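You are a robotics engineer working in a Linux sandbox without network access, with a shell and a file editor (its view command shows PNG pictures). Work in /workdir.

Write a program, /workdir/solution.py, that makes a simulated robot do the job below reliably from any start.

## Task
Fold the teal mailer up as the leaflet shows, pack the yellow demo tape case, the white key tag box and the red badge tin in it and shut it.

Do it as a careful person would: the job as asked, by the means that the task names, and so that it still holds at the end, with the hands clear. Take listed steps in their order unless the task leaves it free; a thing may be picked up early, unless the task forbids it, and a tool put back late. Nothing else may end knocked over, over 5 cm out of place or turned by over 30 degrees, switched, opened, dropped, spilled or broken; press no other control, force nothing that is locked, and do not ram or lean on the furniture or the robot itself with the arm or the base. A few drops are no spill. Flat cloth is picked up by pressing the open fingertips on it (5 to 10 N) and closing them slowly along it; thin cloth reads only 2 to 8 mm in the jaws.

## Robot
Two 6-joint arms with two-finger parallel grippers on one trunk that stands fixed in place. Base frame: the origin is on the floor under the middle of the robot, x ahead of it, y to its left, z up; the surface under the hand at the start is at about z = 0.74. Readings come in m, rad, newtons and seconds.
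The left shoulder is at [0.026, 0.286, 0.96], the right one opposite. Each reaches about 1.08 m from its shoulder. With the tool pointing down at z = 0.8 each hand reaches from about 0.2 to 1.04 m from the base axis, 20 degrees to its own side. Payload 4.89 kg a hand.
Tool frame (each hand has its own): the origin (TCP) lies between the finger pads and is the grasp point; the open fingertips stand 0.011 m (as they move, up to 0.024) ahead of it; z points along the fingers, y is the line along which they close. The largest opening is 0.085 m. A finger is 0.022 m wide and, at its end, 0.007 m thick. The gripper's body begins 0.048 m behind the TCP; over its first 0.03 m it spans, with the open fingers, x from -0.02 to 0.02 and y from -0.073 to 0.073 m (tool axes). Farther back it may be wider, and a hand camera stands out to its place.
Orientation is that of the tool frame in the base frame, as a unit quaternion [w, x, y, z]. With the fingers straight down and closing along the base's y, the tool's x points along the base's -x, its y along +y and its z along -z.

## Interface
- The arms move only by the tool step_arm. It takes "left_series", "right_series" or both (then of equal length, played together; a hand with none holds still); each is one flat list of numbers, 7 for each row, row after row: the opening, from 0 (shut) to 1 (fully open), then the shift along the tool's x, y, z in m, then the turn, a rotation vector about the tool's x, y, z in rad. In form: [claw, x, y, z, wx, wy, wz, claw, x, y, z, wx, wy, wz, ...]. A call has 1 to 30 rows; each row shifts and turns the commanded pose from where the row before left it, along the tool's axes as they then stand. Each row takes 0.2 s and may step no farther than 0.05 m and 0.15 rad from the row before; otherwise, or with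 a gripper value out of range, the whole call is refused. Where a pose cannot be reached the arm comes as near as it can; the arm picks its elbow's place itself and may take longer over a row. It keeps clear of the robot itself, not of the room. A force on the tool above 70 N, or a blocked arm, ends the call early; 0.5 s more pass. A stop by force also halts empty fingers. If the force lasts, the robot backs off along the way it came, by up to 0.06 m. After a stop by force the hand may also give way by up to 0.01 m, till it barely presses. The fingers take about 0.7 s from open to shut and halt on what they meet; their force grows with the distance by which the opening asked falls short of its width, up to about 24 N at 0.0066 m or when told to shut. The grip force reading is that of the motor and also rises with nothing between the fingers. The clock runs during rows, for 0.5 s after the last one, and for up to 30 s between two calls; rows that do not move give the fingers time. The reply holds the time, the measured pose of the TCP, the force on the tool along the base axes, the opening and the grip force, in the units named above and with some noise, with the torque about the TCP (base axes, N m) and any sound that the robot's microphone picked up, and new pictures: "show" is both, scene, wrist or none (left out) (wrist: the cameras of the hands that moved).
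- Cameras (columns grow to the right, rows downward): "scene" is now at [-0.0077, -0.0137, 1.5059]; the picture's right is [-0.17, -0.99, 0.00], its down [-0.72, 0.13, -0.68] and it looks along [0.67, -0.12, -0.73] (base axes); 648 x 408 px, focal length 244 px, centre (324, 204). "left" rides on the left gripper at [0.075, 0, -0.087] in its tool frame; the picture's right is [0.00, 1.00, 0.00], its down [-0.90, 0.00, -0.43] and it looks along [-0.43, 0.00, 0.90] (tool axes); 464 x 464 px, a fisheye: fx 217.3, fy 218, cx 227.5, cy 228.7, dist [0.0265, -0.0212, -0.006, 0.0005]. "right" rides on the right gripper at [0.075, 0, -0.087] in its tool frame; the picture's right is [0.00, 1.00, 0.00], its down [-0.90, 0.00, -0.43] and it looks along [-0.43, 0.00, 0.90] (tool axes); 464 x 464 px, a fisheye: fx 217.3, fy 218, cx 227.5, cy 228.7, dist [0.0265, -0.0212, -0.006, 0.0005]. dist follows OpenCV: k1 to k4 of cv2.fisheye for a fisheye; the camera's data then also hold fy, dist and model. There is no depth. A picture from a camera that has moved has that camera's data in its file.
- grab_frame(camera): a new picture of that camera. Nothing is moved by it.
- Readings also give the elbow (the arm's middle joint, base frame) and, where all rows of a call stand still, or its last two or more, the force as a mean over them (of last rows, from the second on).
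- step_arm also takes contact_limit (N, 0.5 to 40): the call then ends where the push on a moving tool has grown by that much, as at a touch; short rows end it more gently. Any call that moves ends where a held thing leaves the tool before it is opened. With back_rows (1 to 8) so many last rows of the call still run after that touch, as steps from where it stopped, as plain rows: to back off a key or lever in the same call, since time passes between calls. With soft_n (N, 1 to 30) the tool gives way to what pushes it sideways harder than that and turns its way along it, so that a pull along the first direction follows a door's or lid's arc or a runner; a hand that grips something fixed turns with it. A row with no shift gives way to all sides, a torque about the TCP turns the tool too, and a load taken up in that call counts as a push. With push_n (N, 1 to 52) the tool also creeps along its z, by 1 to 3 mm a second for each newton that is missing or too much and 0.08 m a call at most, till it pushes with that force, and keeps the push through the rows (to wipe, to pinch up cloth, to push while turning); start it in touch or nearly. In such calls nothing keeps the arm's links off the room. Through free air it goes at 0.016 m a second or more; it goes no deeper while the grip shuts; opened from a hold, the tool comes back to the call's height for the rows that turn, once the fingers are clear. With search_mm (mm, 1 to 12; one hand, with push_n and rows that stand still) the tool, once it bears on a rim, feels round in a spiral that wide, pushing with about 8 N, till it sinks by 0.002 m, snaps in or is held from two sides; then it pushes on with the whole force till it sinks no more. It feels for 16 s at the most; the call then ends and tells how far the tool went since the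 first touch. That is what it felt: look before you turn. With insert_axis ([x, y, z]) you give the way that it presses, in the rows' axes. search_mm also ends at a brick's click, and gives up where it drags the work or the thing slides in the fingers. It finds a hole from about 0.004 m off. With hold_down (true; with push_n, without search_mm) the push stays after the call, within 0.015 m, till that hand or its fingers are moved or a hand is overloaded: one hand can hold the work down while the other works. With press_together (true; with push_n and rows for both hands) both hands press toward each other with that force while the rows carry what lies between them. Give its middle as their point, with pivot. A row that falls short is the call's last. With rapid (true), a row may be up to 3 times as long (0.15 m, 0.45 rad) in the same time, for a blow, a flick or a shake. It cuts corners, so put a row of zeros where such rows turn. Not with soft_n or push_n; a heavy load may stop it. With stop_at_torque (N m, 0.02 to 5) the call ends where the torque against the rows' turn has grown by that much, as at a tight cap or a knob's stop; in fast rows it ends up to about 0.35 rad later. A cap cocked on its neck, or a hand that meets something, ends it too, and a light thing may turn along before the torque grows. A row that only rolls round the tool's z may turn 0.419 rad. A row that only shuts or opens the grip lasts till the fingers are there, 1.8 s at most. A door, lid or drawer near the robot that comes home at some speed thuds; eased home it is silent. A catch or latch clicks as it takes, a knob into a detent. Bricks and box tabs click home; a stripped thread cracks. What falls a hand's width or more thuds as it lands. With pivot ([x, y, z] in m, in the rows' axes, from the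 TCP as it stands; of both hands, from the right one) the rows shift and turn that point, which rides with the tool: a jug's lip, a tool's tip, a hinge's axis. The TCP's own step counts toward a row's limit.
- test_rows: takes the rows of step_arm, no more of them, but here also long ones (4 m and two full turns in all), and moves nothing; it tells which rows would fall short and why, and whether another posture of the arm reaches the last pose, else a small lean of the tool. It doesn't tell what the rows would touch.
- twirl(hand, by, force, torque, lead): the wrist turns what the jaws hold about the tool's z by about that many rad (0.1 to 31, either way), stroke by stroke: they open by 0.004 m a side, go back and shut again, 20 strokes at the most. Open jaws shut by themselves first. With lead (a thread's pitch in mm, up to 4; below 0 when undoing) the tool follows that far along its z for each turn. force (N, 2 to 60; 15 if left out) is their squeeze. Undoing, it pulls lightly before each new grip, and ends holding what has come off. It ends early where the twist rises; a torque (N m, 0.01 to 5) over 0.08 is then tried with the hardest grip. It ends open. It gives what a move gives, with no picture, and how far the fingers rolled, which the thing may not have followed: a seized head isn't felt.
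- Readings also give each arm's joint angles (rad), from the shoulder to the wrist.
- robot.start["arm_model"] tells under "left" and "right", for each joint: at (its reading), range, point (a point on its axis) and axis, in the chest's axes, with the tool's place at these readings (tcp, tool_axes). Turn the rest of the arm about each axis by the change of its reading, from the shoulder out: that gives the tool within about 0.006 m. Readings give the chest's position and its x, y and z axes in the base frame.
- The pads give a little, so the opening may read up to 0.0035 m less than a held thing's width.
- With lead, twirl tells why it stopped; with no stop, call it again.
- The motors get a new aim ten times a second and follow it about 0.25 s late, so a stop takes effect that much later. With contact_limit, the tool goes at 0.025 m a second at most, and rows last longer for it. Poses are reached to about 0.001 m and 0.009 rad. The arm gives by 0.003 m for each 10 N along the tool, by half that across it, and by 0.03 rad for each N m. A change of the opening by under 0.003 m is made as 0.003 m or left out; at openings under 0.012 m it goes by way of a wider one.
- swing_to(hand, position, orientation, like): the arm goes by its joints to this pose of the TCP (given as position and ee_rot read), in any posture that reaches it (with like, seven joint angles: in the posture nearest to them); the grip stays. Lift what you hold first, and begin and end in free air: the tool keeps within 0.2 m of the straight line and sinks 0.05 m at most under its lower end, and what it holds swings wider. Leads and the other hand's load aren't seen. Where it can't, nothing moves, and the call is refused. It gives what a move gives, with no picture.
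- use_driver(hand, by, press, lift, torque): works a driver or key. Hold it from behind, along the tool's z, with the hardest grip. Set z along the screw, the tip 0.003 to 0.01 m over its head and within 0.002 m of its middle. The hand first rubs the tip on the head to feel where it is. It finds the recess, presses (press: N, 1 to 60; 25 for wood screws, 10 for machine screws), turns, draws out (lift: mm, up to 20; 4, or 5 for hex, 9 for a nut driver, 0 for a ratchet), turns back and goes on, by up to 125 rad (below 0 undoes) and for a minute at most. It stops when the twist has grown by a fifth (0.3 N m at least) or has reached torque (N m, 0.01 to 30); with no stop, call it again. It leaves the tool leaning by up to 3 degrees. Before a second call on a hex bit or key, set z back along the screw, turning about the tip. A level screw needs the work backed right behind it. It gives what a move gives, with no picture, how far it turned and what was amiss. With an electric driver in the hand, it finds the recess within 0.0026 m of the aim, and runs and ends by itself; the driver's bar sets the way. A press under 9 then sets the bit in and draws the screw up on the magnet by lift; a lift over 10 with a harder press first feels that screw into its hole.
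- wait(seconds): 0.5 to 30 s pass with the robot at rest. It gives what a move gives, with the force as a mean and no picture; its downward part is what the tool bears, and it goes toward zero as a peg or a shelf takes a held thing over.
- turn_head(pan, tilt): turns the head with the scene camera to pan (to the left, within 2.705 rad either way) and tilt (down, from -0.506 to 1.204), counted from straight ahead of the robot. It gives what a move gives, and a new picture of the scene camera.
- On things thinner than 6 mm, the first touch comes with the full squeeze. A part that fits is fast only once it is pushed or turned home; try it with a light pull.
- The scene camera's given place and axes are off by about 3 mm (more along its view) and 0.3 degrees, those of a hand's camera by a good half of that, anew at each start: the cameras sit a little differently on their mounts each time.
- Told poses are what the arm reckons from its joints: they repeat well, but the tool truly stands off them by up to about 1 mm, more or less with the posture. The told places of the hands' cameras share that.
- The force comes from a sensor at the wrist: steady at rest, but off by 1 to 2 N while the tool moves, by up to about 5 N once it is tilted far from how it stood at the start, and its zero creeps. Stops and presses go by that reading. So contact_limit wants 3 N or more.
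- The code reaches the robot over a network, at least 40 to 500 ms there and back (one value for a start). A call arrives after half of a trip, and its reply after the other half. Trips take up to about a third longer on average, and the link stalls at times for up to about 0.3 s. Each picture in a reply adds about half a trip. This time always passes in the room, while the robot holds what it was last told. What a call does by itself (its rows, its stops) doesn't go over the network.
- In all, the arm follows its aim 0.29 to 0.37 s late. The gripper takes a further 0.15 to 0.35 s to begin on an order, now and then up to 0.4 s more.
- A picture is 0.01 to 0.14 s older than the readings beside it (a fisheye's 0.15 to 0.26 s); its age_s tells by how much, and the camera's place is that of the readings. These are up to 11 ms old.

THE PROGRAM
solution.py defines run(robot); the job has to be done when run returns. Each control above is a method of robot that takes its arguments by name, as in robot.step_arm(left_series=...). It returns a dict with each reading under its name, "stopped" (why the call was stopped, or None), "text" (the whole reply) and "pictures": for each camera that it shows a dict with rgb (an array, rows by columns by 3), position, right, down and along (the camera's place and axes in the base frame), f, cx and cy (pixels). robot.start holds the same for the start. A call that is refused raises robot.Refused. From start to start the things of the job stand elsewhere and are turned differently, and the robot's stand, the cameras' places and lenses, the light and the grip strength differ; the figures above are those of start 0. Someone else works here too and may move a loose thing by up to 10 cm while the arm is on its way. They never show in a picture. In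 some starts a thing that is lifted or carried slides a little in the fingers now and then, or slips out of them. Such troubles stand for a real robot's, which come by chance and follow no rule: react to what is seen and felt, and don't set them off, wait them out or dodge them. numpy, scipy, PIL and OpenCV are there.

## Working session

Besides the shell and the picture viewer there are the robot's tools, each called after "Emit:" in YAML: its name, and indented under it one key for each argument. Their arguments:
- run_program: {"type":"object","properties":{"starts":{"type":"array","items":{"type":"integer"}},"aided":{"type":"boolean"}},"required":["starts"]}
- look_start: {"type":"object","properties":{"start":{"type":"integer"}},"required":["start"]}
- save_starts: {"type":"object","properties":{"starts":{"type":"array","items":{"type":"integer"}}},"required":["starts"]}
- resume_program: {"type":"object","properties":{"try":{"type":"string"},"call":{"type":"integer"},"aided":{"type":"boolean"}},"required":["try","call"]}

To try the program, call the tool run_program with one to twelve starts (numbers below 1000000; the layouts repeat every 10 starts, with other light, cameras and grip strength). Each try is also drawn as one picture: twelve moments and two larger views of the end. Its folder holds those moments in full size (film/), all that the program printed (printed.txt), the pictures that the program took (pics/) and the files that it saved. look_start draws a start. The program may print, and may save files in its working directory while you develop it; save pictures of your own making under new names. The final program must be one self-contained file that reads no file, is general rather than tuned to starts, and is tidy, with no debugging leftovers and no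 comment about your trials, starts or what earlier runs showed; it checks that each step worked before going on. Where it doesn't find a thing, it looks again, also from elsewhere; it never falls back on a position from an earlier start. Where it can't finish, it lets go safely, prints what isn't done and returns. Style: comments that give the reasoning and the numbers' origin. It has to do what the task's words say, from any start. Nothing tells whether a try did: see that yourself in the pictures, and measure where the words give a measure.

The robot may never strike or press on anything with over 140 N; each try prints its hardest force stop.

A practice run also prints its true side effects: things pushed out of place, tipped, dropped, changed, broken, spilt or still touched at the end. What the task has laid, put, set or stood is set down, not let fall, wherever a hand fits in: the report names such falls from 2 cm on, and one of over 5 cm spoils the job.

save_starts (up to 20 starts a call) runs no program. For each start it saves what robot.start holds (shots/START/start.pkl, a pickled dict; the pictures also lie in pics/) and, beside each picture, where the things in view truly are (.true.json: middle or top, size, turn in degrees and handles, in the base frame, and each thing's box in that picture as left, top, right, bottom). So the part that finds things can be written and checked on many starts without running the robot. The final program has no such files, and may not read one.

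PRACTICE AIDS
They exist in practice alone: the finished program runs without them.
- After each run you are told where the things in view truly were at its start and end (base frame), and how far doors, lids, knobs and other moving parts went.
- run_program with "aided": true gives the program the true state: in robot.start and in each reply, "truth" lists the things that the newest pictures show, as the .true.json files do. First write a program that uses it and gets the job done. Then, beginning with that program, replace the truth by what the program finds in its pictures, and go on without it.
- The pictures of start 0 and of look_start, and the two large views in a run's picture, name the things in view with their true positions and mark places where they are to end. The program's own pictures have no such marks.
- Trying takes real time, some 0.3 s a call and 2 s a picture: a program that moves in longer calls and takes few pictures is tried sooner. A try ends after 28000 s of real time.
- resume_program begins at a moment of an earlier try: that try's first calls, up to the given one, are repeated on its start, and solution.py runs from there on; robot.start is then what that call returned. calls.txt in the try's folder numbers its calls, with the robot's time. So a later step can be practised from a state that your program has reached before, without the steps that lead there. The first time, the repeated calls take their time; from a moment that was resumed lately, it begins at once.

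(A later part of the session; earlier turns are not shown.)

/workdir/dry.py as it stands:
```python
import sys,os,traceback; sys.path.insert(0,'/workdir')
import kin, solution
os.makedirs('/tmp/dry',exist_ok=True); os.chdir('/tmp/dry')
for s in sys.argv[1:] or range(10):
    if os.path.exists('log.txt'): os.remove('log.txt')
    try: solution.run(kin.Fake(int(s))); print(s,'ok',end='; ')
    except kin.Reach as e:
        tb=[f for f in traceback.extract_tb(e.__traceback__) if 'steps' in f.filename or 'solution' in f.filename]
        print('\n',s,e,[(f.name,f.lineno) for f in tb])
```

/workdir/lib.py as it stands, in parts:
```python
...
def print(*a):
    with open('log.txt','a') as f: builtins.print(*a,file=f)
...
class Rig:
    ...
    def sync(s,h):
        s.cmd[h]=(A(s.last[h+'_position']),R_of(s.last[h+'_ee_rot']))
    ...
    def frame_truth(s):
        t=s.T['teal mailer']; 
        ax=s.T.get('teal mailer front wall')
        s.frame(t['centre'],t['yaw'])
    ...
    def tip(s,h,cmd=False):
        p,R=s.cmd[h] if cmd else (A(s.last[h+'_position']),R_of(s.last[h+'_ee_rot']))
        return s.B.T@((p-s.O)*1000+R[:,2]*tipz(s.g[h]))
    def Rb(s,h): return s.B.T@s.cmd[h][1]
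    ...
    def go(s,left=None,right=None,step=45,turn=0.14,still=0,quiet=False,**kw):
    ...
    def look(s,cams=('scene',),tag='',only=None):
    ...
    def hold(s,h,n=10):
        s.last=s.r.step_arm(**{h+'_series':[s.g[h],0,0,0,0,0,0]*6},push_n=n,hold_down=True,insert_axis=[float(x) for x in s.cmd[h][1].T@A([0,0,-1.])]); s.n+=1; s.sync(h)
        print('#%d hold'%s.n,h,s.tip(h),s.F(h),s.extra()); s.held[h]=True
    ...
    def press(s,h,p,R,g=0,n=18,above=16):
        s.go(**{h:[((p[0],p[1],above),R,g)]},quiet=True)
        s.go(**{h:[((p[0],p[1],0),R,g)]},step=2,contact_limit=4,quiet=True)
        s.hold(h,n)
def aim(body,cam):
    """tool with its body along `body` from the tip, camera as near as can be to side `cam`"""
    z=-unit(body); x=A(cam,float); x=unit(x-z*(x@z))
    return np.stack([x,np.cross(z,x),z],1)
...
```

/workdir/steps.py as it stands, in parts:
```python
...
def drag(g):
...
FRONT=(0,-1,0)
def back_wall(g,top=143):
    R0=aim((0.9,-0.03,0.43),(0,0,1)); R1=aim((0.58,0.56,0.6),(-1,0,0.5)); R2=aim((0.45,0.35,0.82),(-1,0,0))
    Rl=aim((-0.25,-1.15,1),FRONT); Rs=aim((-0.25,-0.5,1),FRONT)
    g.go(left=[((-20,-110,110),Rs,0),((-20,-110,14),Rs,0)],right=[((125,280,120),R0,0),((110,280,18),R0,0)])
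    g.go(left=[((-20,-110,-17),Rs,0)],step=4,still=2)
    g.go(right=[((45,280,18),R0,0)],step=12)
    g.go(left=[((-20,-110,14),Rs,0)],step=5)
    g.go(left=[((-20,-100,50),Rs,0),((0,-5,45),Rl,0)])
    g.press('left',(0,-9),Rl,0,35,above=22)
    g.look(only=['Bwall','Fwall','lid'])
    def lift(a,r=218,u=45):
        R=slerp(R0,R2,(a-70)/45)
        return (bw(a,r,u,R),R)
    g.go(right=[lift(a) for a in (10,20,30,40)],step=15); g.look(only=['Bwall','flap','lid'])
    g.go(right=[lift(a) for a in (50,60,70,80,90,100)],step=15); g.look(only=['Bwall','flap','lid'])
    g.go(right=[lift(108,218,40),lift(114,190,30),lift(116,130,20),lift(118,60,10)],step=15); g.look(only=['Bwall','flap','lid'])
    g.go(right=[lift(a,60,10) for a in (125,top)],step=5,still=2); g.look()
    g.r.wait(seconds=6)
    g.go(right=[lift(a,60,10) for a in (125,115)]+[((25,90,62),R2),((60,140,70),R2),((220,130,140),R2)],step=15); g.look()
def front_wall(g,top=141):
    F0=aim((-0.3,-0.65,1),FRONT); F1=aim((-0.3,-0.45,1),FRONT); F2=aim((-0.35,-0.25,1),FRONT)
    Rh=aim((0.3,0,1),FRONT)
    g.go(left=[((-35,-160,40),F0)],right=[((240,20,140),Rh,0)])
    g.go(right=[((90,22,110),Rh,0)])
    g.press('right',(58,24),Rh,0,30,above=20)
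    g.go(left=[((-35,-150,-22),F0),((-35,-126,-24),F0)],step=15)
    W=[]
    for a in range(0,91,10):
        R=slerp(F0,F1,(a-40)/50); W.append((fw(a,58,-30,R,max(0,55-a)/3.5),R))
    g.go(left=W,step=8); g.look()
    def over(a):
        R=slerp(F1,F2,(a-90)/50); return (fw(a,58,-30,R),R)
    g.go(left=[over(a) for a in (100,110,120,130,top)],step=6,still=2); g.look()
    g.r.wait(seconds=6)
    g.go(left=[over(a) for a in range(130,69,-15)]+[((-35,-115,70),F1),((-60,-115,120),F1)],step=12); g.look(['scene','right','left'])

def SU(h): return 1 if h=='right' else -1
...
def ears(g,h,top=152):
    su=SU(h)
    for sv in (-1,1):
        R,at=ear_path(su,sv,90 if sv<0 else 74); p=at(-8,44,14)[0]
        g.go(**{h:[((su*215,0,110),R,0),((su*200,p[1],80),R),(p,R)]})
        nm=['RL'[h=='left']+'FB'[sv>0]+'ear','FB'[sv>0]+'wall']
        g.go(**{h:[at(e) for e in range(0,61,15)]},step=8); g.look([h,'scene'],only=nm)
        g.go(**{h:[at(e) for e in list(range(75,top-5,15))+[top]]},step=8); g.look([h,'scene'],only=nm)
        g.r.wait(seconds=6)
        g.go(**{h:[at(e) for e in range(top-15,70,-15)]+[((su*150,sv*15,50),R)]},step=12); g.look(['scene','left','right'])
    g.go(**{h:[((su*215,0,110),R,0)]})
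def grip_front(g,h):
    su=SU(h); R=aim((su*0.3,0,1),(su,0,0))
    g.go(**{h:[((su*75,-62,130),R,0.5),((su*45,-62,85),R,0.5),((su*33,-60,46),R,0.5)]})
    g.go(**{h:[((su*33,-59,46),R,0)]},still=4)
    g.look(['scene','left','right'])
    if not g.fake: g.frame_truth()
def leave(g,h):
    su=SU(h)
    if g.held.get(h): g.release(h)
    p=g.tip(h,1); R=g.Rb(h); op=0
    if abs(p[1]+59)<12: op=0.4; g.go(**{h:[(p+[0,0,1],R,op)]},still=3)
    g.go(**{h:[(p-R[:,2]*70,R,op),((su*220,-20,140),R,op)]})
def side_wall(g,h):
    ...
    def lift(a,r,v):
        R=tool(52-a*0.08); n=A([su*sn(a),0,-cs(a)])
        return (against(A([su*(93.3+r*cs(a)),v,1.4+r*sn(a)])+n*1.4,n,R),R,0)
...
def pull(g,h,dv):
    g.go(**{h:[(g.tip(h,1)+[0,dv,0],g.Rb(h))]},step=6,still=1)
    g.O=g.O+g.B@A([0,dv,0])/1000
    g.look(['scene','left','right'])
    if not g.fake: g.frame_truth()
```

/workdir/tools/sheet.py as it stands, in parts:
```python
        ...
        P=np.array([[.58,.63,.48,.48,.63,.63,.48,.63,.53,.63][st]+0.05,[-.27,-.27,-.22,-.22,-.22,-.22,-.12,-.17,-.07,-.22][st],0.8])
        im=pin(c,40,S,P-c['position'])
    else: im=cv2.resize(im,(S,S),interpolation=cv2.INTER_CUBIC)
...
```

```bash
cd /workdir && cat $(ls -d runs/* | tail -1)/log.txt | cut -c1-190
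```

```text
#1 l [-162.1   78.5  109.4] F [-1.2 -0.7 -0.8] | r [162.1  79.  110.1] F [0.1 0.3 0.1] 
table 0.42102581882281953 -0.11653872907723084
#6 l [-139.8   14.1    1. ] F [-0.4  0.5 -0.7] | r [160.7 -55.4   0.3] F [0.5 2.1 3. ] 
#7 l [-158.7   76.7  109.9] F [-0.4 -1.1 -0.7] | r [158.4  76.4 109.1] F [ 0.8  0.3 -0.9] 
   #8  box [-3.  1.  2.] yaw -90.0 tilt 0
#9 l [ -20.2 -110.3   14.6] F [-1.7 -0.9 -0.1] | r [109.2 279.9  17.9] F [-0.2  0.   2.5] 
#10 l [ -19.9 -110.1  -16.4] F [-1.1 -0.7  0.1] 
#11 r [ 44.4 279.4  18.4] F [ 0.6 -0.5  1.7] 
#12 l [ -19.1 -109.8   14.4] F [-1.6 -0.1 -0.3] 
#13 l [ 0.4 -4.2 46. ] F [-2.  -1.  -1.3] 
#16 hold left [ 0.5 -8.2 10.5] [-8.  -3.2 34.8] 
   #17  Bwall 7, Fwall -2, lid 6, box [-2. -4.  1.] yaw -89.0 tilt 0
#18 r [ 49.3 233.3 130.4] F [0.3 0.6 1.1] 
   #19  Bwall 34, lid 11, flap 2, box [-2. -4.  1.] yaw -89.0 tilt 0
#20 r [ 36.5  31.2 221.1] F [0.  0.9 1.9] 
   #21  Bwall 94, lid 8, flap 2, box [-2. -2.  1.] yaw -88.0 tilt 0
#22 r [ 0.1 40.5 56.5] F [0.5 1.8 2.2] 
   #23  Bwall 114, lid 1, box [-2. -2.  1.] yaw -88.0 tilt 0
#24 r [ 0.7 22.4 43. ] F [-0.3  6.   7.1] 
   #25  Bwall 136, Fwall -2, LBear -4, lid -7, RBear -4, box [-2. -2.  1.] yaw -88.0 tilt 0
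#26 r [220.1 129.5 140.1] F [-1.7  0.   0.4] 
   #27  Bwall 76, Fwall -1, LBear -1, RBear -1, box [-2. -3.  1.] yaw -88.0 tilt 0
#28 release left [ 0.9 -8.1 13.1] [-2.2 -0.4 -2.2] 
#29 l [ -35.3 -160.3   39.3] F [-0.8 -0.8 -0.7] | r [239.7  20.3 140.9] F [ 0.5 -0.3 -0.2] 
#30 r [ 88.9  21.5 110.4] F [ 0.3 -0.3  0.1] 
#33 hold right [57.7 23.3  3.1] [-1.5 -6.7 29.3] 
#34 l [ -35.5 -128.3  -24.6] F [-2.3 -5.8 -1.1] 
#35 l [-30.  -71.9  55.2] F [-0.4 -3.8  0.2] 
   #36  Bwall 76, Fwall 90, RBear -1, box [-2. -1.  1.] yaw -89.0 tilt 0
#37 l [-23.2 -26.7  41.2] F [-3.4 -5.3  2.9] 
   #38  Bwall 76, Fwall 138, LBear -1, LFear -5, RBear -1, RFear -5, box [-2. -1.  1.] yaw -89.0 tilt 0
#39 l [ -60.2 -115.7  119.8] F [-1.6 -0.3 -0.9] 
   #42  Bwall 76, Fwall 81, LBear -1, LFear -1, RBear -1, RFear -1, box [-2.  0.  1.] yaw -89.0 tilt 0
#43 release right [58.2 23.4 12.6] [0.  0.1 0. ] 
#44 r [220.3 -20.  140.4] F [-0.1  0.   0.3] 
#45 l [-33.  -60.4  45.5] F [-0.5  0.   2.1] gap 42.7 
#46 l [-33.6 -59.2  45.9] F [-0.3 -0.6  1.2] gap 2.8 
   #49  Bwall 74, Fwall 90, LBear -1, LFear -1, RFear -1, box [-2.  0.  2.] yaw -90.0 tilt 0
#50 r [129.4 -92.1  19.2] F [ 0.2 -0.2  0.7] 
#51 r [118.7 -33.   11.4] F [ 1.2 -1.1  1.5] 
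   #53  Fwall 90, RFear 55, box [-1.  0.  2.] yaw -89.0 tilt 0
#54 r [ 57.6 -26.   11.8] F [0.8 0.5 1.3] 
   #56  Fwall 90, RFear 149, box [0. 0. 2.] yaw -90.0 tilt 0
#57 r [150.  -15.3  50.7] F [-0.7 -0.8  1. ] 
   #60  Bwall 71, Fwall 90, LBear -1, LFear -1, RBear -1, RFear 88, box [0. 0. 2.] yaw -90.0 tilt 0
#61 r [133.3  94.9   8.5] F [-0.2 -0.5  1.8] 
#62 r [118.4  38.   21.2] F [1.  0.3 0.6] 
   #64  Bwall 73, RBear 56, box [0. 0. 2.] yaw -90.0 tilt 0
#65 r [55.3 30.6 19.5] F [ 0.7 -1.3  1. ] 
   #67  Bwall 69, RBear 148, box [-1.  1.  2.] yaw -89.0 tilt 0
#68 r [149.6  14.8  51.1] F [-0.3 -0.4  0.8] 
   #71  Bwall 68, Fwall 90, LBear -1, LFear -1, RBear 87, RFear 88, box [0. 0. 2.] yaw -90.0 tilt 0
#72 r [214.8   0.2 110.5] F [-0.7 -0.2  0.9] 
#73 l [-31.6 -59.1  46.9] F [-0.2 -0.4  1.6] gap 33.9 
#74 l [-220.5  -21.   140.2] F [-0.2 -0.7  0.9] gap 33.9 
#75 r [ 32.7 -61.4  47.8] F [ 0.4 -0.   0.5] gap 42.3 
#76 r [ 32.2 -60.1  47.4] F [-0.1 -0.2  0.4] gap 2.8 
   #79  Bwall 68, Fwall 90, LFear -1, RBear 86, RFear 88, box [-0. -1.  2.] yaw -90.0 tilt 0
#80 l [-130.6  -92.3   18.7] F [-1.2 -0.5  2.2] 
#81 l [-119.6  -32.1   11. ] F [-0.7 -0.1  3.2] 
   #83  Fwall 90, LFear 54, box [1. 1. 2.] yaw -90.0 tilt 0
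#84 l [-58.4 -25.5  11.3] F [-0.7  1.1  2. ] 
   #86  Fwall 90, LFear 149, box [0. 0. 2.] yaw -90.0 tilt 0
#87 l [-150.6  -15.8   50.3] F [-0.1 -0.4  2. ] 
   #90  Bwall 68, Fwall 90, LBear -1, LFear 88, RBear 86, RFear 88, box [0. 1. 2.] yaw -90.0 tilt 0
#91 l [-135.3   95.     8.7] F [-0.5 -0.9  2.7] 
#92 l [-119.2   38.4   21.5] F [-0.7  0.1  1.7] 
   #94  Bwall 74, LBear 56, box [1. 1. 2.] yaw -90.0 tilt 0
#95 l [-56.5  30.9  19.9] F [-1.  -1.3  2.6] 
   #97  Bwall 68, LBear 145, box [1. 1. 2.] yaw -90.0 tilt 0
#98 l [-150.6   14.2   50.7] F [-0.5  0.   2.1] 
   #101  Bwall 68, Fwall 90, LBear 86, LFear 88, RBear 86, RFear 88, box [1. 1. 2.] yaw -90.0 tilt 0
#102 l [-215.2   -0.9  111.2] F [-0.4  0.3  2.1] 
#103 r [ 32.6 -73.3  47.9] F [-0.2 -0.3  0.5] gap 2.8 
   #106  Bwall 68, Fwall 90, LBear 86, LFear 88, RBear 86, RFear 88, box [0. 1. 2.] yaw -90.0 tilt 0
#107 l [-230.  -53.  -23.] F [-0.4 -0.3  2.7] 
#108 l [-166.2   -6.   111.1] F [-1.2 -1.   2. ] 
   #111  Bwall 69, Fwall 90, LBear 85, LFear 87, Lin 6, Lout 54, Ltop 7, RBear 86, RFear 88, box [ 1. -0.  2.] yaw -90.0 tilt 0
#112 l [-99.9  -1.1 129.6] F [-0.9 -0.5  2.2] 
   #115  Bwall 69, Fwall 90, LBear 87, LFear 89, Lin 5, Lout 84, Ltop 6, RBear 86, RFear 88, box [ 1. -0.  2.] yaw -90.0 tilt 0
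#116 l [-52.6  -0.7 112.7] F [-2.1 -0.3  3.3] 
   #119  Fwall 90, LBear 93, LFear 90, Lin 14, Lout 90, Ltop 33, RBear 86, RFear 88, box [ 1. -0.  2.] yaw -90.0 tilt 0
#120 l [-78.3  -0.9  92. ] F [-0.3 -0.4  4.1] gap 68.9 
#121 l [-65.9  -0.6  63.2] F [-1.2 -0.1  3.6] gap 68.9 
   #124  Bwall 69, Fwall 90, LBear 99, LFear 90, Lin 34, Lout 90, Ltop 58, RBear 86, RFear 88, box [ 1. -0.  2.] yaw -90.0 tilt 0
#125 l [-68.4  -0.3  40.4] F [-0.1 -0.4  4.8] gap 56.3 
   #128  Bwall 69, Fwall 90, LBear 93, LFear 90, Lin 93, Lout 90, Ltop 35, RBear 86, RFear 88, box [ 1. -0.  1.] yaw -90.0 tilt 0
#129 l [-80.1  -2.6  40.1] F [17.8 -2.5  2.2] gap 42.7 
   #132  Bwall 69, Fwall 90, LBear 89, LFear 90, Lin 109, Lout 89, Ltop 26, RBear 86, RFear 88, Rout 1, box [-7. -1.  2.] yaw -88.0 tilt 1
#133 l [-81.2  -2.6  40.6] F [20.7 -3.5  2.1] gap 42.3 
   #136  Bwall 69, Fwall 89, LFear 90, Lin 110, Lout 89, Ltop 26, RBear 86, RFear 88, Rout 1, box [-8.  0.  3.] yaw -88.0 tilt 1
clock: 224.6
left_position: [0.5634, -0.1822, 0.8048]
left_ee_rot: [0.0, -0.006, 1.0, -0.012]
left_contact_force: [-3.5, -20.7, 2.1]
left_mean force: [-3.58, -20.81, 2.24]
left_torque: [-0.66, 0.01, 0.38]
left_finger_gap: 0.0423
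left_grip_force: 21.0
left_joint angles: [0.696, 0.871, 0.0, 1.201, 2.089, 1.552, 0.709]
left_elbow: [0.3049, 0.2061, 1.2341]
right_position: [0.5065, -0.2977, 0.8109]
right_ee_rot: [-0.109, 0.704, -0.694, -0.107]
right_contact_force: [2.0, 19.7, 1.4]
right_mean force: [2.09, 19.69, 1.54]
right_torque: [0.2, -0.17, 0.31]
right_finger_gap: 0.0032
right_grip_force: 19.4
right_joint angles: [-0.194, 0.257, 0.0, 2.285, 2.48, 1.271, -1.789]
right_elbow: [0.167, -0.4339, 1.371]
left joints allow a turn about the tool's z of: [3.665, -2.269]
chest position: [-0.0001, -0.0002, 0.96]
chest axes: [[1.0, 0.0, 0.0001], [0.0, 1.0, 0.0], [-0.0001, 0.0, 1.0]]
head pan, tilt: [-0.173, 0.824]
#137 l [-81.8  -2.8  41.9] F [20.4 -2.7  1.6] gap 41.6 
   #140  Bwall 69, Fwall 89, LFear 90, Lin 110, Lout 89, Ltop 25, RBear 86, RFear 88, Rout 1, box [-8.  0.  3.] yaw -88.0 tilt 1
#142 l [-220.4  -20.3  140.2] F [-0.6 -0.2  1.6] gap 30.4 
```

```bash
cd /workdir && python tools/sheet.py 018 @-15:-6
```

```text
Traceback (most recent call last):
  File "/workdir/tools/sheet.py", line 24, in <module>
    save('/workdir/pics/s.png',np.vstack([np.hstack(T[i:i+n]) for i in range(0,len(T),n)]))
                                          ~~~~~~~~~^^^^^^^^^^
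ValueError: all the input array dimensions except for the concatenation axis must match exactly, but along dimension 0, the array at index 0 has size 465 and the array at index 1 has size 464
```

View /workdir/pics/s.png

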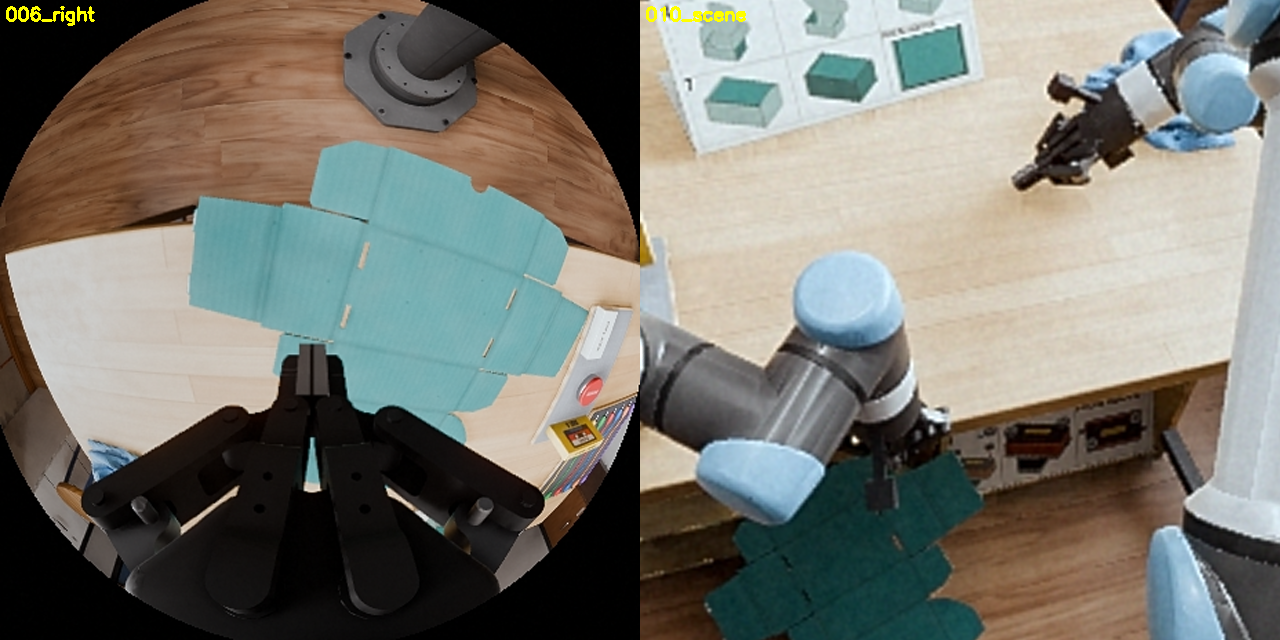

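```bash
cd /workdir && sed -i "s/im=pin(c,40,S,P-c\['position'\])/im=pin(c,40,S,P-c['position'])[:S,:S]/" tools/sheet.py && python tools/sheet.py 018 @-12:-6
```

```text
(no output)
```

View /workdir/pics/s.png

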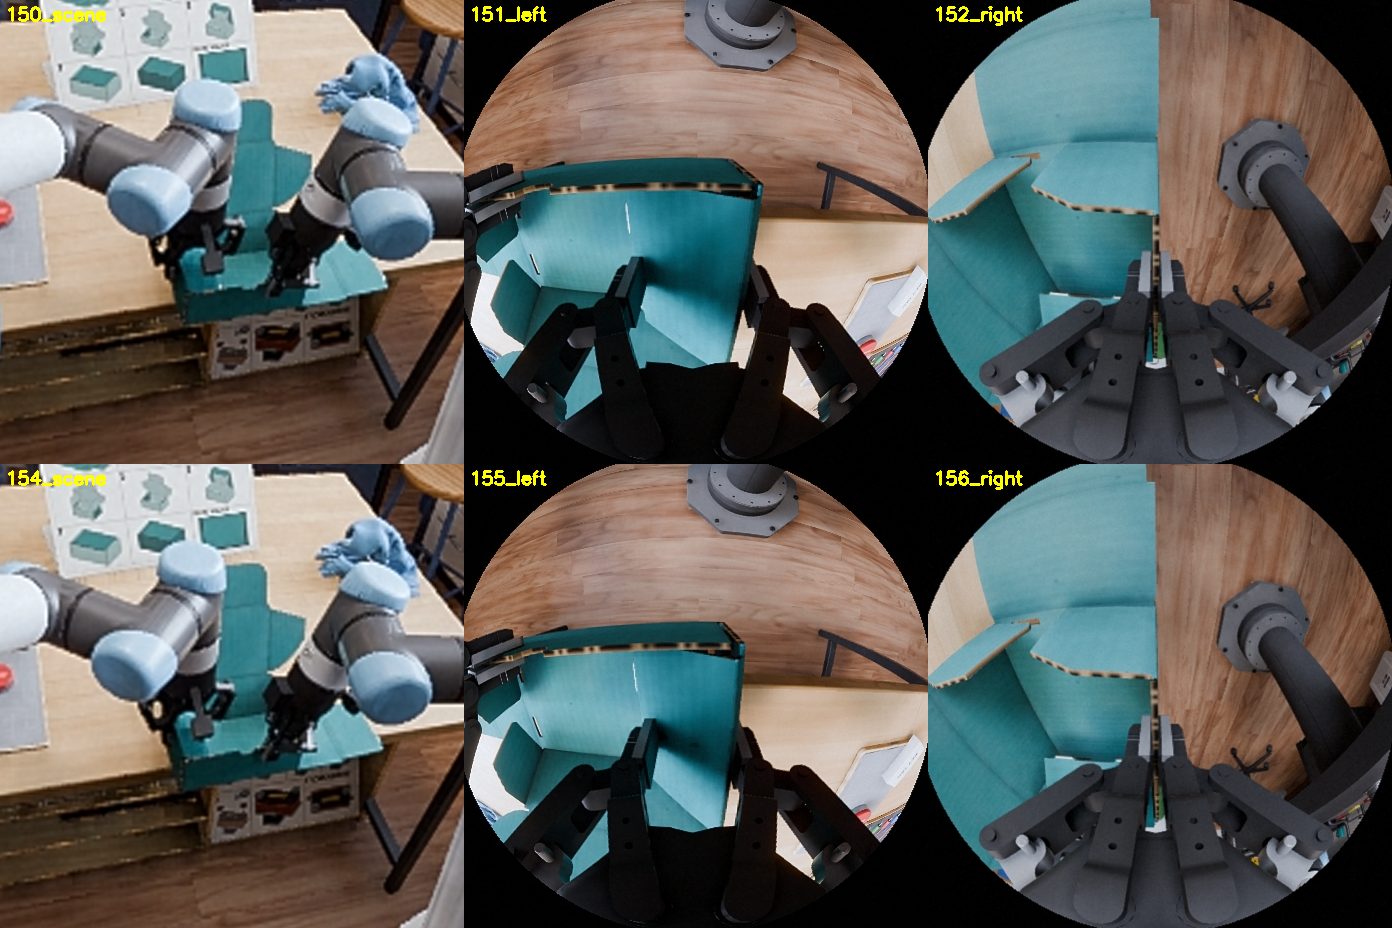

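```bash
cd /workdir
python - <<'E'
s=open('/workdir/steps.py').read()
s=s.replace("IN=30","IN=38")
s=s.replace("def back_wall(g,top=143)","def back_wall(g,top=149)").replace("Rl=aim((-0.25,-1.15,1),FRONT)","Rl=aim((-0.25,-1.28,1),FRONT)")
s=s.replace("g.press('left',(0,-9),Rl,0,35,above=22)","g.press('left',(0,-14),Rl,0,38,above=22)").replace("((0,-5,45),Rl,0)","((0,-14,45),Rl,0)")
s=s.replace("""    g.go(right=[lift(a,60,10) for a in (125,top)],step=5,still=2); g.look()
""","""    g.go(right=[lift(a,60,10) for a in (125,135,top)],step=5,still=2); g.look()
    g.go(right=[lift(a,60,10) for a in (top+3,)],step=5,still=2); g.look()
    g.go(right=[lift(a,60,10) for a in (top+6,)],step=5,still=2); g.look()
""")
s=s.replace("for a in (125,115)]","for a in (140,125,115)]")
s=s.replace("def front_wall(g,top=141)","def front_wall(g,top=139)").replace("90 if sv<0 else 74","90 if sv<0 else 82")
s=s.replace("def grip_front","""def upright(g,h):
    su=SU(h); R=aim((su,0,0.95),FRONT)
    g.go(**{h:[((su*200,60,150),R,0),((su*190,135,145),R),((su*120,135,140),R)]})
    g.go(**{h:[((su*120,57,140),R)]},step=8,still=2); g.look(['scene','left','right'])
    g.go(**{h:[((su*120,90,140),R),((su*200,90,150),R),((su*215,0,120),R)]},step=20); g.look(['scene','left','right'])
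def grip_front""")
s=s.replace("g.look([h,'scene'],only=nm)","pass")
open('/workdir/steps.py','w').write(s)
E
cat > solution.py <<'E'
import sys; sys.path.insert(0,'/workdir')
from steps import *
def run(robot):
    g=Rig(robot)
    drag(g); back_wall(g); front_wall(g)
    leave(g,'right'); grip_front(g,'left'); ears(g,'right')
    leave(g,'left'); grip_front(g,'right'); ears(g,'left'); upright(g,'left')
    pull(g,'right',-22); side_wall(g,'left')
E
python dry.py
```

```text
0 ok; 1 ok; 2 ok; 3 ok; 4 ok; 5 ok; 6 ok; 7 ok; 8 ok; 9 ok; 
```

Emit:
run_program:
  starts: [7]
  aided: true

```text
start 7: the program ran to its end; ended at 253 s after 144 calls; force stops 0; side effects: tape mailer front is still touched; picture: runs/019_start7/film.png
truly, at the start (base frame, m): teal mailer middle [0.726, -0.141, 0.741], turned -103.0 degrees; yellow demo tape case middle [0.89, 0.175, 0.783], turned -90.0 degrees; teal mailer inside top [0.73, -0.142, 0.743], turned -103.0 degrees; white key tag box middle [0.68, 0.166, 0.757], turned 101.0 degrees; red badge tin middle [0.81, 0.175, 0.758], turned -90.0 degrees; teal mailer right front ear middle [0.609, -0.234, 0.741], turned to -0.0 degrees (shut 90.0, open 0.0); teal mailer front wall middle [0.634, -0.12, 0.741], turned to 0.0 degrees (shut 90.0, open 0.0); teal mailer right outer wall middle [0.697, -0.267, 0.741], turned to -0.0 degrees (shut 90.0, open 0.0); teal mailer right wall top middle [0.688, -0.305, 0.741], turned to 0.0 degrees (shut 90.0, open 0.0); teal mailer right inner wall middle [0.68, -0.342, 0.741], turned to 0.0 degrees (shut 90.0, open 0.0); teal mailer right back ear middle [0.791, -0.276, 0.741], turned to 0.0 degrees (shut 90.0, open 0.0); teal mailer left front ear middle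 [0.661, -0.007, 0.741], turned to -0.0 degrees (shut 90.0, open 0.0); teal mailer back wall middle [0.818, -0.163, 0.741], turned to -0.0 degrees (shut 90.0, open 0.0); teal mailer left outer wall middle [0.755, -0.016, 0.741], turned to -0.0 degrees (shut 90.0, open 0.0); teal mailer left wall top middle [0.764, 0.022, 0.741], turned to 0.0 degrees (shut 90.0, open 0.0); teal mailer left back ear middle [0.843, -0.049, 0.741], turned to 0.0 degrees (shut 90.0, open 0.0)
truly, at the end (base frame, m): teal mailer middle [0.617, -0.163, 0.742], turned -90.0 degrees; yellow demo tape case middle [0.89, 0.175, 0.783], turned -90.0 degrees; teal mailer inside top [0.621, -0.163, 0.743], turned -90.0 degrees; white key tag box middle [0.68, 0.166, 0.757], turned 101.0 degrees; red badge tin middle [0.81, 0.175, 0.758], turned -90.0 degrees; teal mailer front wall middle [0.558, -0.164, 0.777], turned to 89.6 degrees (shut 90.0, open 0.0); teal mailer right front ear middle [0.585, -0.254, 0.776], turned to 87.4 degrees (shut 90.0, open 0.0); teal mailer right back ear middle [0.656, -0.255, 0.779], turned to 85.7 degrees (shut 90.0, open 0.0); teal mailer right outer wall middle [0.618, -0.292, 0.742], turned to 0.2 degrees (shut 90.0, open 0.0); teal mailer back wall middle [0.681, -0.163, 0.777], turned to 81.2 degrees (shut 90.0, open 0.0); teal mailer left front ear middle [0.583, -0.072, 0.776], turned to 86.6 degrees (shut 90.0, open 0.0); teal mailer left wall top middle [0.616, -0.025, 0.8], turned to 39.8 degrees (shut 90.0, open 0.0); teal mailer left inner wall middle [0.616, -0.056, 0.82], turned to 61.4 degrees (shut 90.0, open 0.0); teal mailer lid middle [0.695, -0.163, 0.868], turned to 0.4 degrees (shut 90.0, open 0.0); teal mailer left lid wing middle [0.694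, -0.054, 0.869], turned to 1.4 degrees (shut 90.0, open 0.0); teal mailer right wall top middle [0.618, -0.331, 0.742], turned to 0.0 degrees (shut 90.0, open 0.0)
truly, parts that move: teal mailer right front ear turns from 90 (shut) to 0 (open) degrees: -0 at the start, -2.1 to 148.9 on the way, 87.4 at the end; teal mailer front wall turns from 90 (shut) to 0 (open) degrees: 0 at the start, -2.3 to 135.5 on the way, 89.6 at the end; teal mailer right outer wall turns from 90 (shut) to 0 (open) degrees: -0 at the start, -0 to 0.2 on the way, 0.2 at the end; teal mailer right wall top turns from 90 (shut) to 0 (open) degrees: 0 at the start, 0 to 0 on the way, 0 at the end; teal mailer right inner wall turns from 90 (shut) to 0 (open) degrees: 0 at the start, 0 to 0 on the way, 0 at the end; teal mailer right back ear turns from 90 (shut) to 0 (open) degrees: 0 at the start, -22 to 146.2 on the way, 85.7 at the end; teal mailer left front ear turns from 90 (shut) to 0 (open) degrees: -0 at the start, -2.1 to 147.2 on the way, 86.6 at the end; teal mailer back wall turns from 90 (shut) to 0 (open) degrees: -0 at the start, -1 to 144.5 on the way, 81.2 at the end
```

```bash
cd /workdir && cat $(ls -d runs/* | tail -1)/log.txt | cut -c1-190 | grep -v '^left\|^right\|^chest\|^head\|^clock' | awk 'NR<32 || NR>68'
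```

```text
#1 l [-161.4   78.2  109.2] F [0.2 1.1 0.5] | r [162.8  79.1 110.4] F [-0.1 -0.4 -0.1] 
table 0.31001082885555675 -1.1165871341281672
#6 l [-119.4  -43.7    0.8] F [-0.8  1.3  0.6] | r [180.9  24.5  -0.8] F [-1.1  2.3  3.2] 
#7 l [-158.8   76.9  109.3] F [-0.6  0.  -0.2] | r [158.5  76.2 109.6] F [ 0.2 -0.4 -0.6] 
   #8  box [-3. -0.  2.] yaw -90.0 tilt 0
#9 l [ -19.5 -109.6   14.6] F [-0.1  2.1  0.1] | r [109.7 279.6  18.6] F [4.7 2.7 1.2] 
#10 l [ -19.8 -109.1  -16.6] F [-0.4  1.1  2. ] 
#11 r [ 44.6 280.1  18.7] F [5.  2.5 0.6] 
#12 l [ -19.6 -109.4   14.3] F [-1.3  1.4  0.3] 
#13 l [ -0.3 -13.4  45.7] F [-0.9  2.   1.7] 
#16 hold left [  0.3 -12.8  10.8] [-6.8 -0.6 37.2] 
   #17  Bwall 8, Fwall -2, lid 6, box [-2. -3.  1.] yaw -90.0 tilt 0
#18 r [ 50.  233.9 131. ] F [ 4.9  3.1 -0.5] 
   #19  Bwall 35, lid 11, flap 2, box [-1. -3.  1.] yaw -90.0 tilt 0
#20 r [ 36.5  31.7 221.8] F [2.9 2.1 0.1] 
   #21  Bwall 94, lid 8, flap 2, box [-1. -3.  1.] yaw -90.0 tilt 0
#22 r [-0.6 41.7 57.5] F [2.3 1.3 2. ] 
   #23  Bwall 112, lid 1, box [-1. -3.  1.] yaw -90.0 tilt 0
#24 r [-0.3 18.9 40.1] F [ 2.2 11.4  4.7] 
   #25  Bwall 140, Fwall -2, LBear -10, lid -6, RBear -10, box [-1. -3.  1.] yaw -90.0 tilt 0
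#26 r [-0.2 17.4 38.7] F [ 2.  13.7  6.5] 
   #27  Bwall 142, Fwall -2, LBear -14, lid -10, RBear -14, box [-1. -3.  1.] yaw -90.0 tilt 0
#28 r [ 0.  15.2 37.8] F [ 1.3 16.3  9.1] 
   #29  Bwall 144, Fwall -2, LBear -20, lid -14, RBear -20, box [-1. -4.  1.] yaw -90.0 tilt 0
#30 r [219.4 129.4 140.5] F [ 1.8  0.2 -0.3] 
   #31  Bwall 84, Fwall -2, LBear -9, RBear -9, box [-1. -4.  1.] yaw -90.0 tilt 0
#32 release left [  0.5 -12.4  12.1] [-1.6  2.4  2.1] 
#33 l [ -35.1 -159.9   40.6] F [-0.8  2.2  0.8] | r [239.8  19.9 139.5] F [ 0.7  1.2 -0.4] 
#34 r [ 89.8  22.  111.1] F [ 0.8  0.7 -0.3] 
#37 hold right [57.6 24.1  2.3] [ 0.5 -7.6 30.9] 
#38 l [ -36.1 -128.   -23.5] F [-2.1 -3.3  0. ] 
#86 l [-149.9   14.8   51.6] F [-1.   1.7 -0.3] 
   #89  Bwall 79, Fwall 90, LBear 86, LFear 86, RBear 86, RFear 88, box [0. 0. 2.] yaw -90.0 tilt 0
#90 l [-214.4   -1.1  111.8] F [-0.3  1.1  0.2] 
   drift left [-0.6 -0.6  2.4]
#91 l [-120.6  134.4  142.4] F [-0.7  1.5  0.7] 
#92 l [-120.4   56.6  141.8] F [-0.3  2.2  1.2] 
   #95  Bwall 92, Fwall 90, LBear 86, LFear 86, Lwing 4, lid 3, RBear 86, RFear 88, flap 1, box [-0. -1.  2.] yaw -89.0 tilt 0
#96 l [-214.6   -0.9  121.8] F [-1.   2.3  0.9] 
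   #99  Bwall 82, Fwall 90, LFear 86, Lwing 1, lid 1, RBear 86, RFear 88, box [ 1. -0.  2.] yaw -90.0 tilt 0
#100 r [ 32.5 -81.5  46. ] F [ 1.1  1.4 -0.5] gap 2.9 
   #103  Bwall 80, Fwall 90, LBear 86, LFear 86, Lwing 1, lid 1, RBear 86, RFear 88, box [ 1. -0.  2.] yaw -90.0 tilt 0
#104 l [-229.8  -52.1  -22. ] F [-1.2  1.9  1. ] 
#105 l [-165.3   -6.4  111.9] F [-0.8  1.7 -0.2] 
   #108  Bwall 80, Fwall 89, LBear 86, LFear 87, Lin 6, Lwing 1, Lout 55, Ltop 7, lid 1, RBear 86, RFear 87, box [0. 0. 2.] yaw -90.0 tilt 0
#109 l [-99.2  -1.1 130.2] F [-1.5  2.  -0.1] 
   #112  Bwall 80, Fwall 90, LBear 88, LFear 89, Lin 6, Lwing 1, Lout 84, Ltop 6, RBear 86, RFear 87, box [0. 0. 2.] yaw -90.0 tilt 0
#113 l [-51.5  -0.4 113.5] F [-2.1  1.8  1. ] 
   #116  Fwall 90, LBear 90, LFear 90, Lin 14, Lwing 1, Lout 90, Ltop 34, lid 1, RBear 86, RFear 87, box [0. 0. 2.] yaw -90.0 tilt 0
#117 l [-77.8  -0.3  92.9] F [-1.3  1.3  1.9] gap 68.9 
#118 l [-66.1  -0.2  64.4] F [-0.8  0.4  2.1] gap 68.9 
   #121  Bwall 80, Fwall 90, LBear 94, LFear 90, Lin 22, Lwing 1, Lout 90, Ltop 67, RBear 86, RFear 87, box [0. 0. 2.] yaw -90.0 tilt 0
#122 l [-68.2  -0.5  40.3] F [-0.4  0.1  2.2] gap 56.1 
   #125  Bwall 81, Fwall 90, LBear 94, LFear 90, Lin 53, Lwing 1, Lout 90, Ltop 74, RBear 86, RFear 87, box [0. 0. 2.] yaw -90.0 tilt 0
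#126 l [-86.4  -1.   38.9] F [ 3.3 -0.3 -0.3] gap 20.5 
   #129  Bwall 82, Fwall 90, LFear 90, Lin 92, Lwing 1, Lout 89, Ltop 71, RBear 86, RFear 87, box [-1.  0.  2.] yaw -89.0 tilt 0
#130 l [-89.5  -0.2  39.2] F [-2.4  0.4 -0.4] gap 9.2 
   #133  Bwall 82, Fwall 90, LBear 90, LFear 90, Lin 111, Lwing 1, Lout 90, Ltop 69, RBear 86, RFear 87, box [0. 0. 2.] yaw -90.0 tilt 0
#134 l [-88.9  -0.4  40.3] F [1.6 0.2 0.4] gap 30.4 
   #137  Bwall 82, Fwall 90, LBear 89, LFear 90, Lin 96, Lwing 1, Lout 89, Ltop 62, RBear 86, RFear 87, box [-1.  0.  2.] yaw -90.0 tilt 0
#138 l [-219.1  -21.5  141.5] F [ 0.1  1.  -0.7] gap 29.9 
```

```bash
cd /workdir && tail -22 runs/019_start7/calls.txt | tr '\n' ';'; cat > solution.py <<'E'
import sys; sys.path.insert(0,'/workdir')
from steps import *
def run(robot):
    g=Rig(robot); g.look(['scene','left','right']); g.frame_truth(); g.g['left']=0; g.g['right']=0
    for n in (15,30,45):
        g.hold('left',n); print(g.last['text'][:0]); g.look(['scene','left','right'])
    g.held['left']=False
    p=g.tip('left'); R=g.Rb('left')
    g.go(left=[(p+[0,0,10],R,0.2)],still=4); g.sync('left'); g.look(['scene','left','right'])
    g.go(left=[(g.tip('left'),R,0.4)],still=4); g.look(['scene','left','right'])
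E
```

```text
123 236.2 s step_arm;124 238.2 s step_arm;125 238.3 s grab_frame;126 238.5 s grab_frame;127 238.6 s grab_frame;128 240.9 s step_arm;129 241.0 s grab_frame;130 241.2 s grab_frame;131 241.3 s grab_frame;132 244.4 s step_arm;133 244.5 s grab_frame;134 244.7 s grab_frame;135 244.8 s grab_frame;136 247.9 s step_arm;137 248.0 s grab_frame;138 248.2 s grab_frame;139 248.3 s grab_frame;140 250.6 s step_arm;141 250.7 s grab_frame;142 250.9 s grab_frame;143 251.1 s grab_frame;144 253.1 s step_arm;
```

Emit:
resume_program:
  try: "019_start7"
  call: 136
  aided: true

```text
start 7: the program ran to its end; ended at 261 s after 23 calls; force stops 0; side effects: tape mailer front is still touched; picture: runs/020_start7/film.png
truly, at the start (base frame, m): teal mailer middle [0.726, -0.141, 0.741], turned -103.0 degrees; yellow demo tape case middle [0.89, 0.175, 0.783], turned -90.0 degrees; teal mailer inside top [0.73, -0.142, 0.743], turned -103.0 degrees; white key tag box middle [0.68, 0.166, 0.757], turned 101.0 degrees; red badge tin middle [0.81, 0.175, 0.758], turned -90.0 degrees; teal mailer right front ear middle [0.609, -0.234, 0.741], turned to -0.0 degrees (shut 90.0, open 0.0); teal mailer front wall middle [0.634, -0.12, 0.741], turned to 0.0 degrees (shut 90.0, open 0.0); teal mailer right outer wall middle [0.697, -0.267, 0.741], turned to -0.0 degrees (shut 90.0, open 0.0); teal mailer right wall top middle [0.688, -0.305, 0.741], turned to 0.0 degrees (shut 90.0, open 0.0); teal mailer right inner wall middle [0.68, -0.342, 0.741], turned to 0.0 degrees (shut 90.0, open 0.0); teal mailer right back ear middle [0.791, -0.276, 0.741], turned to 0.0 degrees (shut 90.0, open 0.0); teal mailer left front ear middle [0.661, -0.007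, 0.741], turned to -0.0 degrees (shut 90.0, open 0.0); teal mailer back wall middle [0.818, -0.163, 0.741], turned to -0.0 degrees (shut 90.0, open 0.0); teal mailer left outer wall middle [0.755, -0.016, 0.741], turned to -0.0 degrees (shut 90.0, open 0.0); teal mailer left wall top middle [0.764, 0.022, 0.741], turned to 0.0 degrees (shut 90.0, open 0.0); teal mailer left back ear middle [0.843, -0.049, 0.741], turned to 0.0 degrees (shut 90.0, open 0.0)
truly, at the end (base frame, m): teal mailer middle [0.617, -0.163, 0.742], turned -90.0 degrees; yellow demo tape case middle [0.89, 0.175, 0.783], turned -90.0 degrees; teal mailer inside top [0.621, -0.163, 0.743], turned -90.0 degrees; white key tag box middle [0.68, 0.166, 0.757], turned 101.0 degrees; red badge tin middle [0.81, 0.175, 0.758], turned -90.0 degrees; teal mailer left inner wall middle [0.616, -0.077, 0.78], turned to 108.9 degrees (shut 90.0, open 0.0); teal mailer left outer wall middle [0.616, -0.07, 0.777], turned to 89.9 degrees (shut 90.0, open 0.0); teal mailer left wall top middle [0.616, -0.073, 0.814], turned to 70.2 degrees (shut 90.0, open 0.0); teal mailer left front ear middle [0.583, -0.074, 0.776], turned to 89.6 degrees (shut 90.0, open 0.0); teal mailer left back ear middle [0.653, -0.073, 0.779], turned to 89.6 degrees (shut 90.0, open 0.0); teal mailer front wall middle [0.558, -0.164, 0.777], turned to 89.5 degrees (shut 90.0, open 0.0); teal mailer right front ear middle [0.585, -0.255, 0.776], turned to 87.4 degrees (shut 90.0, open 0.0); teal mailer back wall middle [0.68, -0.163, 0.777], turned to 82.8 degrees (shut 90.0, open 0.0); teal mailer left lid wing middle [0.691, -0.054, 0.869], turned to 1.4 degrees (shut 90.0, open 0.0); teal mailer right back ear middle [0.655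, -0.255, 0.779], turned to 85.7 degrees (shut 90.0, open 0.0); teal mailer right outer wall middle [0.618, -0.292, 0.742], turned to 0.2 degrees (shut 90.0, open 0.0)
truly, parts that move: teal mailer right front ear turns from 90 (shut) to 0 (open) degrees: -0 at the start, -2.1 to 148.9 on the way, 87.4 at the end; teal mailer front wall turns from 90 (shut) to 0 (open) degrees: 0 at the start, -2.3 to 135.5 on the way, 89.5 at the end; teal mailer right outer wall turns from 90 (shut) to 0 (open) degrees: -0 at the start, -0 to 0.2 on the way, 0.2 at the end; teal mailer right wall top turns from 90 (shut) to 0 (open) degrees: 0 at the start, 0 to 0 on the way, 0 at the end; teal mailer right inner wall turns from 90 (shut) to 0 (open) degrees: 0 at the start, 0 to 0 on the way, 0 at the end; teal mailer right back ear turns from 90 (shut) to 0 (open) degrees: 0 at the start, -22 to 146.2 on the way, 85.7 at the end; teal mailer left front ear turns from 90 (shut) to 0 (open) degrees: -0 at the start, -2.1 to 147.2 on the way, 89.6 at the end; teal mailer back wall turns from 90 (shut) to 0 (open) degrees: -0 at the start, -1 to 144.5 on the way, 82.8 at the end
```

```bash
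cd /workdir && cat $(ls -d runs/* | tail -1)/log.txt | cut -c1-250; python tools/sheet.py 020 @9:12 @15:18
```

```text
   #3  Bwall 82, Fwall 90, LBear 90, LFear 90, Lin 111, Lwing 1, Lout 90, Ltop 69, RBear 86, RFear 87, box [ 617. -164.  742.] yaw -90.0 tilt 0
#4 hold left [-89.4  -0.2  38.9] [-3.2 -3.3 14.3] 

   #7  Bwall 83, Fwall 90, LBear 90, LFear 90, Lin 111, Lwing 1, Lout 90, Ltop 69, RBear 86, RFear 87, box [ 1. -0.  2.] yaw -90.0 tilt 0
#8 hold left [-89.3  -0.1  38.9] [-6.3 -7.  30.2] 

   #11  Bwall 83, Fwall 90, LBear 90, LFear 90, Lin 111, Lwing 1, Lout 90, Ltop 69, RBear 86, RFear 87, box [ 1. -0.  2.] yaw -90.0 tilt 0
#12 hold left [-89.1   0.6  37.2] [-8.8 -8.6 42.7] 

   #15  Bwall 83, Fwall 90, LBear 90, LFear 90, Lin 109, Lwing 1, Lout 90, Ltop 71, RBear 86, RFear 87, box [ 1. -0.  2.] yaw -90.0 tilt 0
   drift left [  0.1  -0.9 -21.4]
#16 l [-89.   -0.3  25.8] F [-0.2  0.6 -1.1] gap 17.2 
   #19  Bwall 83, Fwall 90, LBear 90, LFear 90, Lin 109, Lwing 1, Lout 90, Ltop 70, RBear 86, RFear 87, box [-1.  0.  2.] yaw -90.0 tilt 0
#20 l [-89.1  -0.4  25.8] F [ 0.5  0.7 -0.3] gap 34.1 
   #23  Bwall 83, Fwall 90, LBear 90, LFear 90, Lin 109, Lwing 1, Lout 90, Ltop 70, RBear 86, RFear 87, box [-1.  0.  2.] yaw -90.0 tilt 0
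```

View /workdir/pics/s.png

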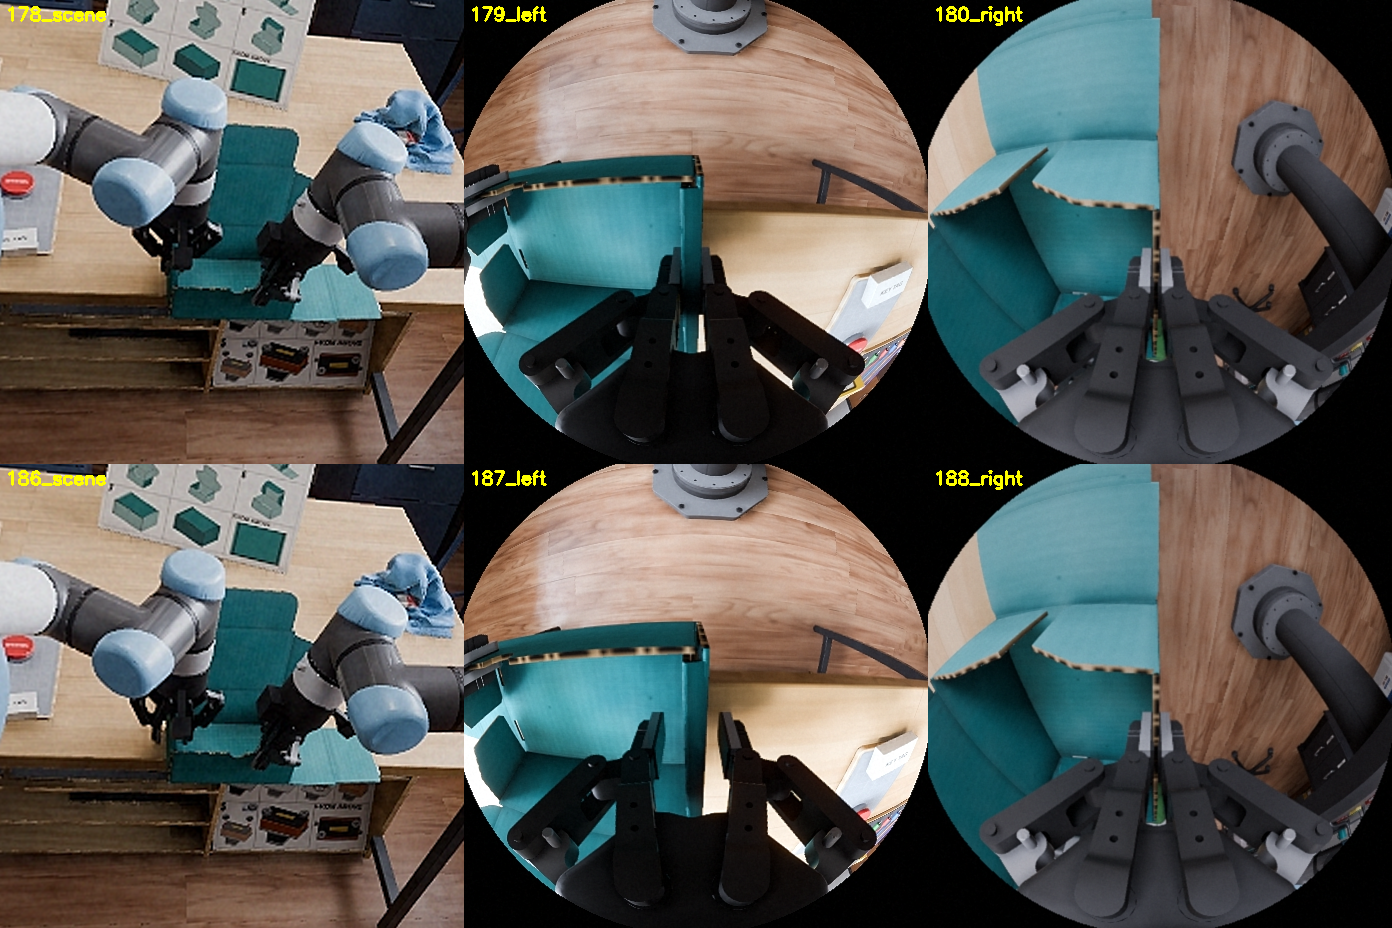

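```bash
cd /workdir && ls runs/020_start7; head -c 600 runs/020_start7/printed.txt; grep -il "click" runs/020_start7/* 2>/dev/null
```

```text
calls.txt
film
film.png
log.txt
pics
printed.txt
solution.py
```

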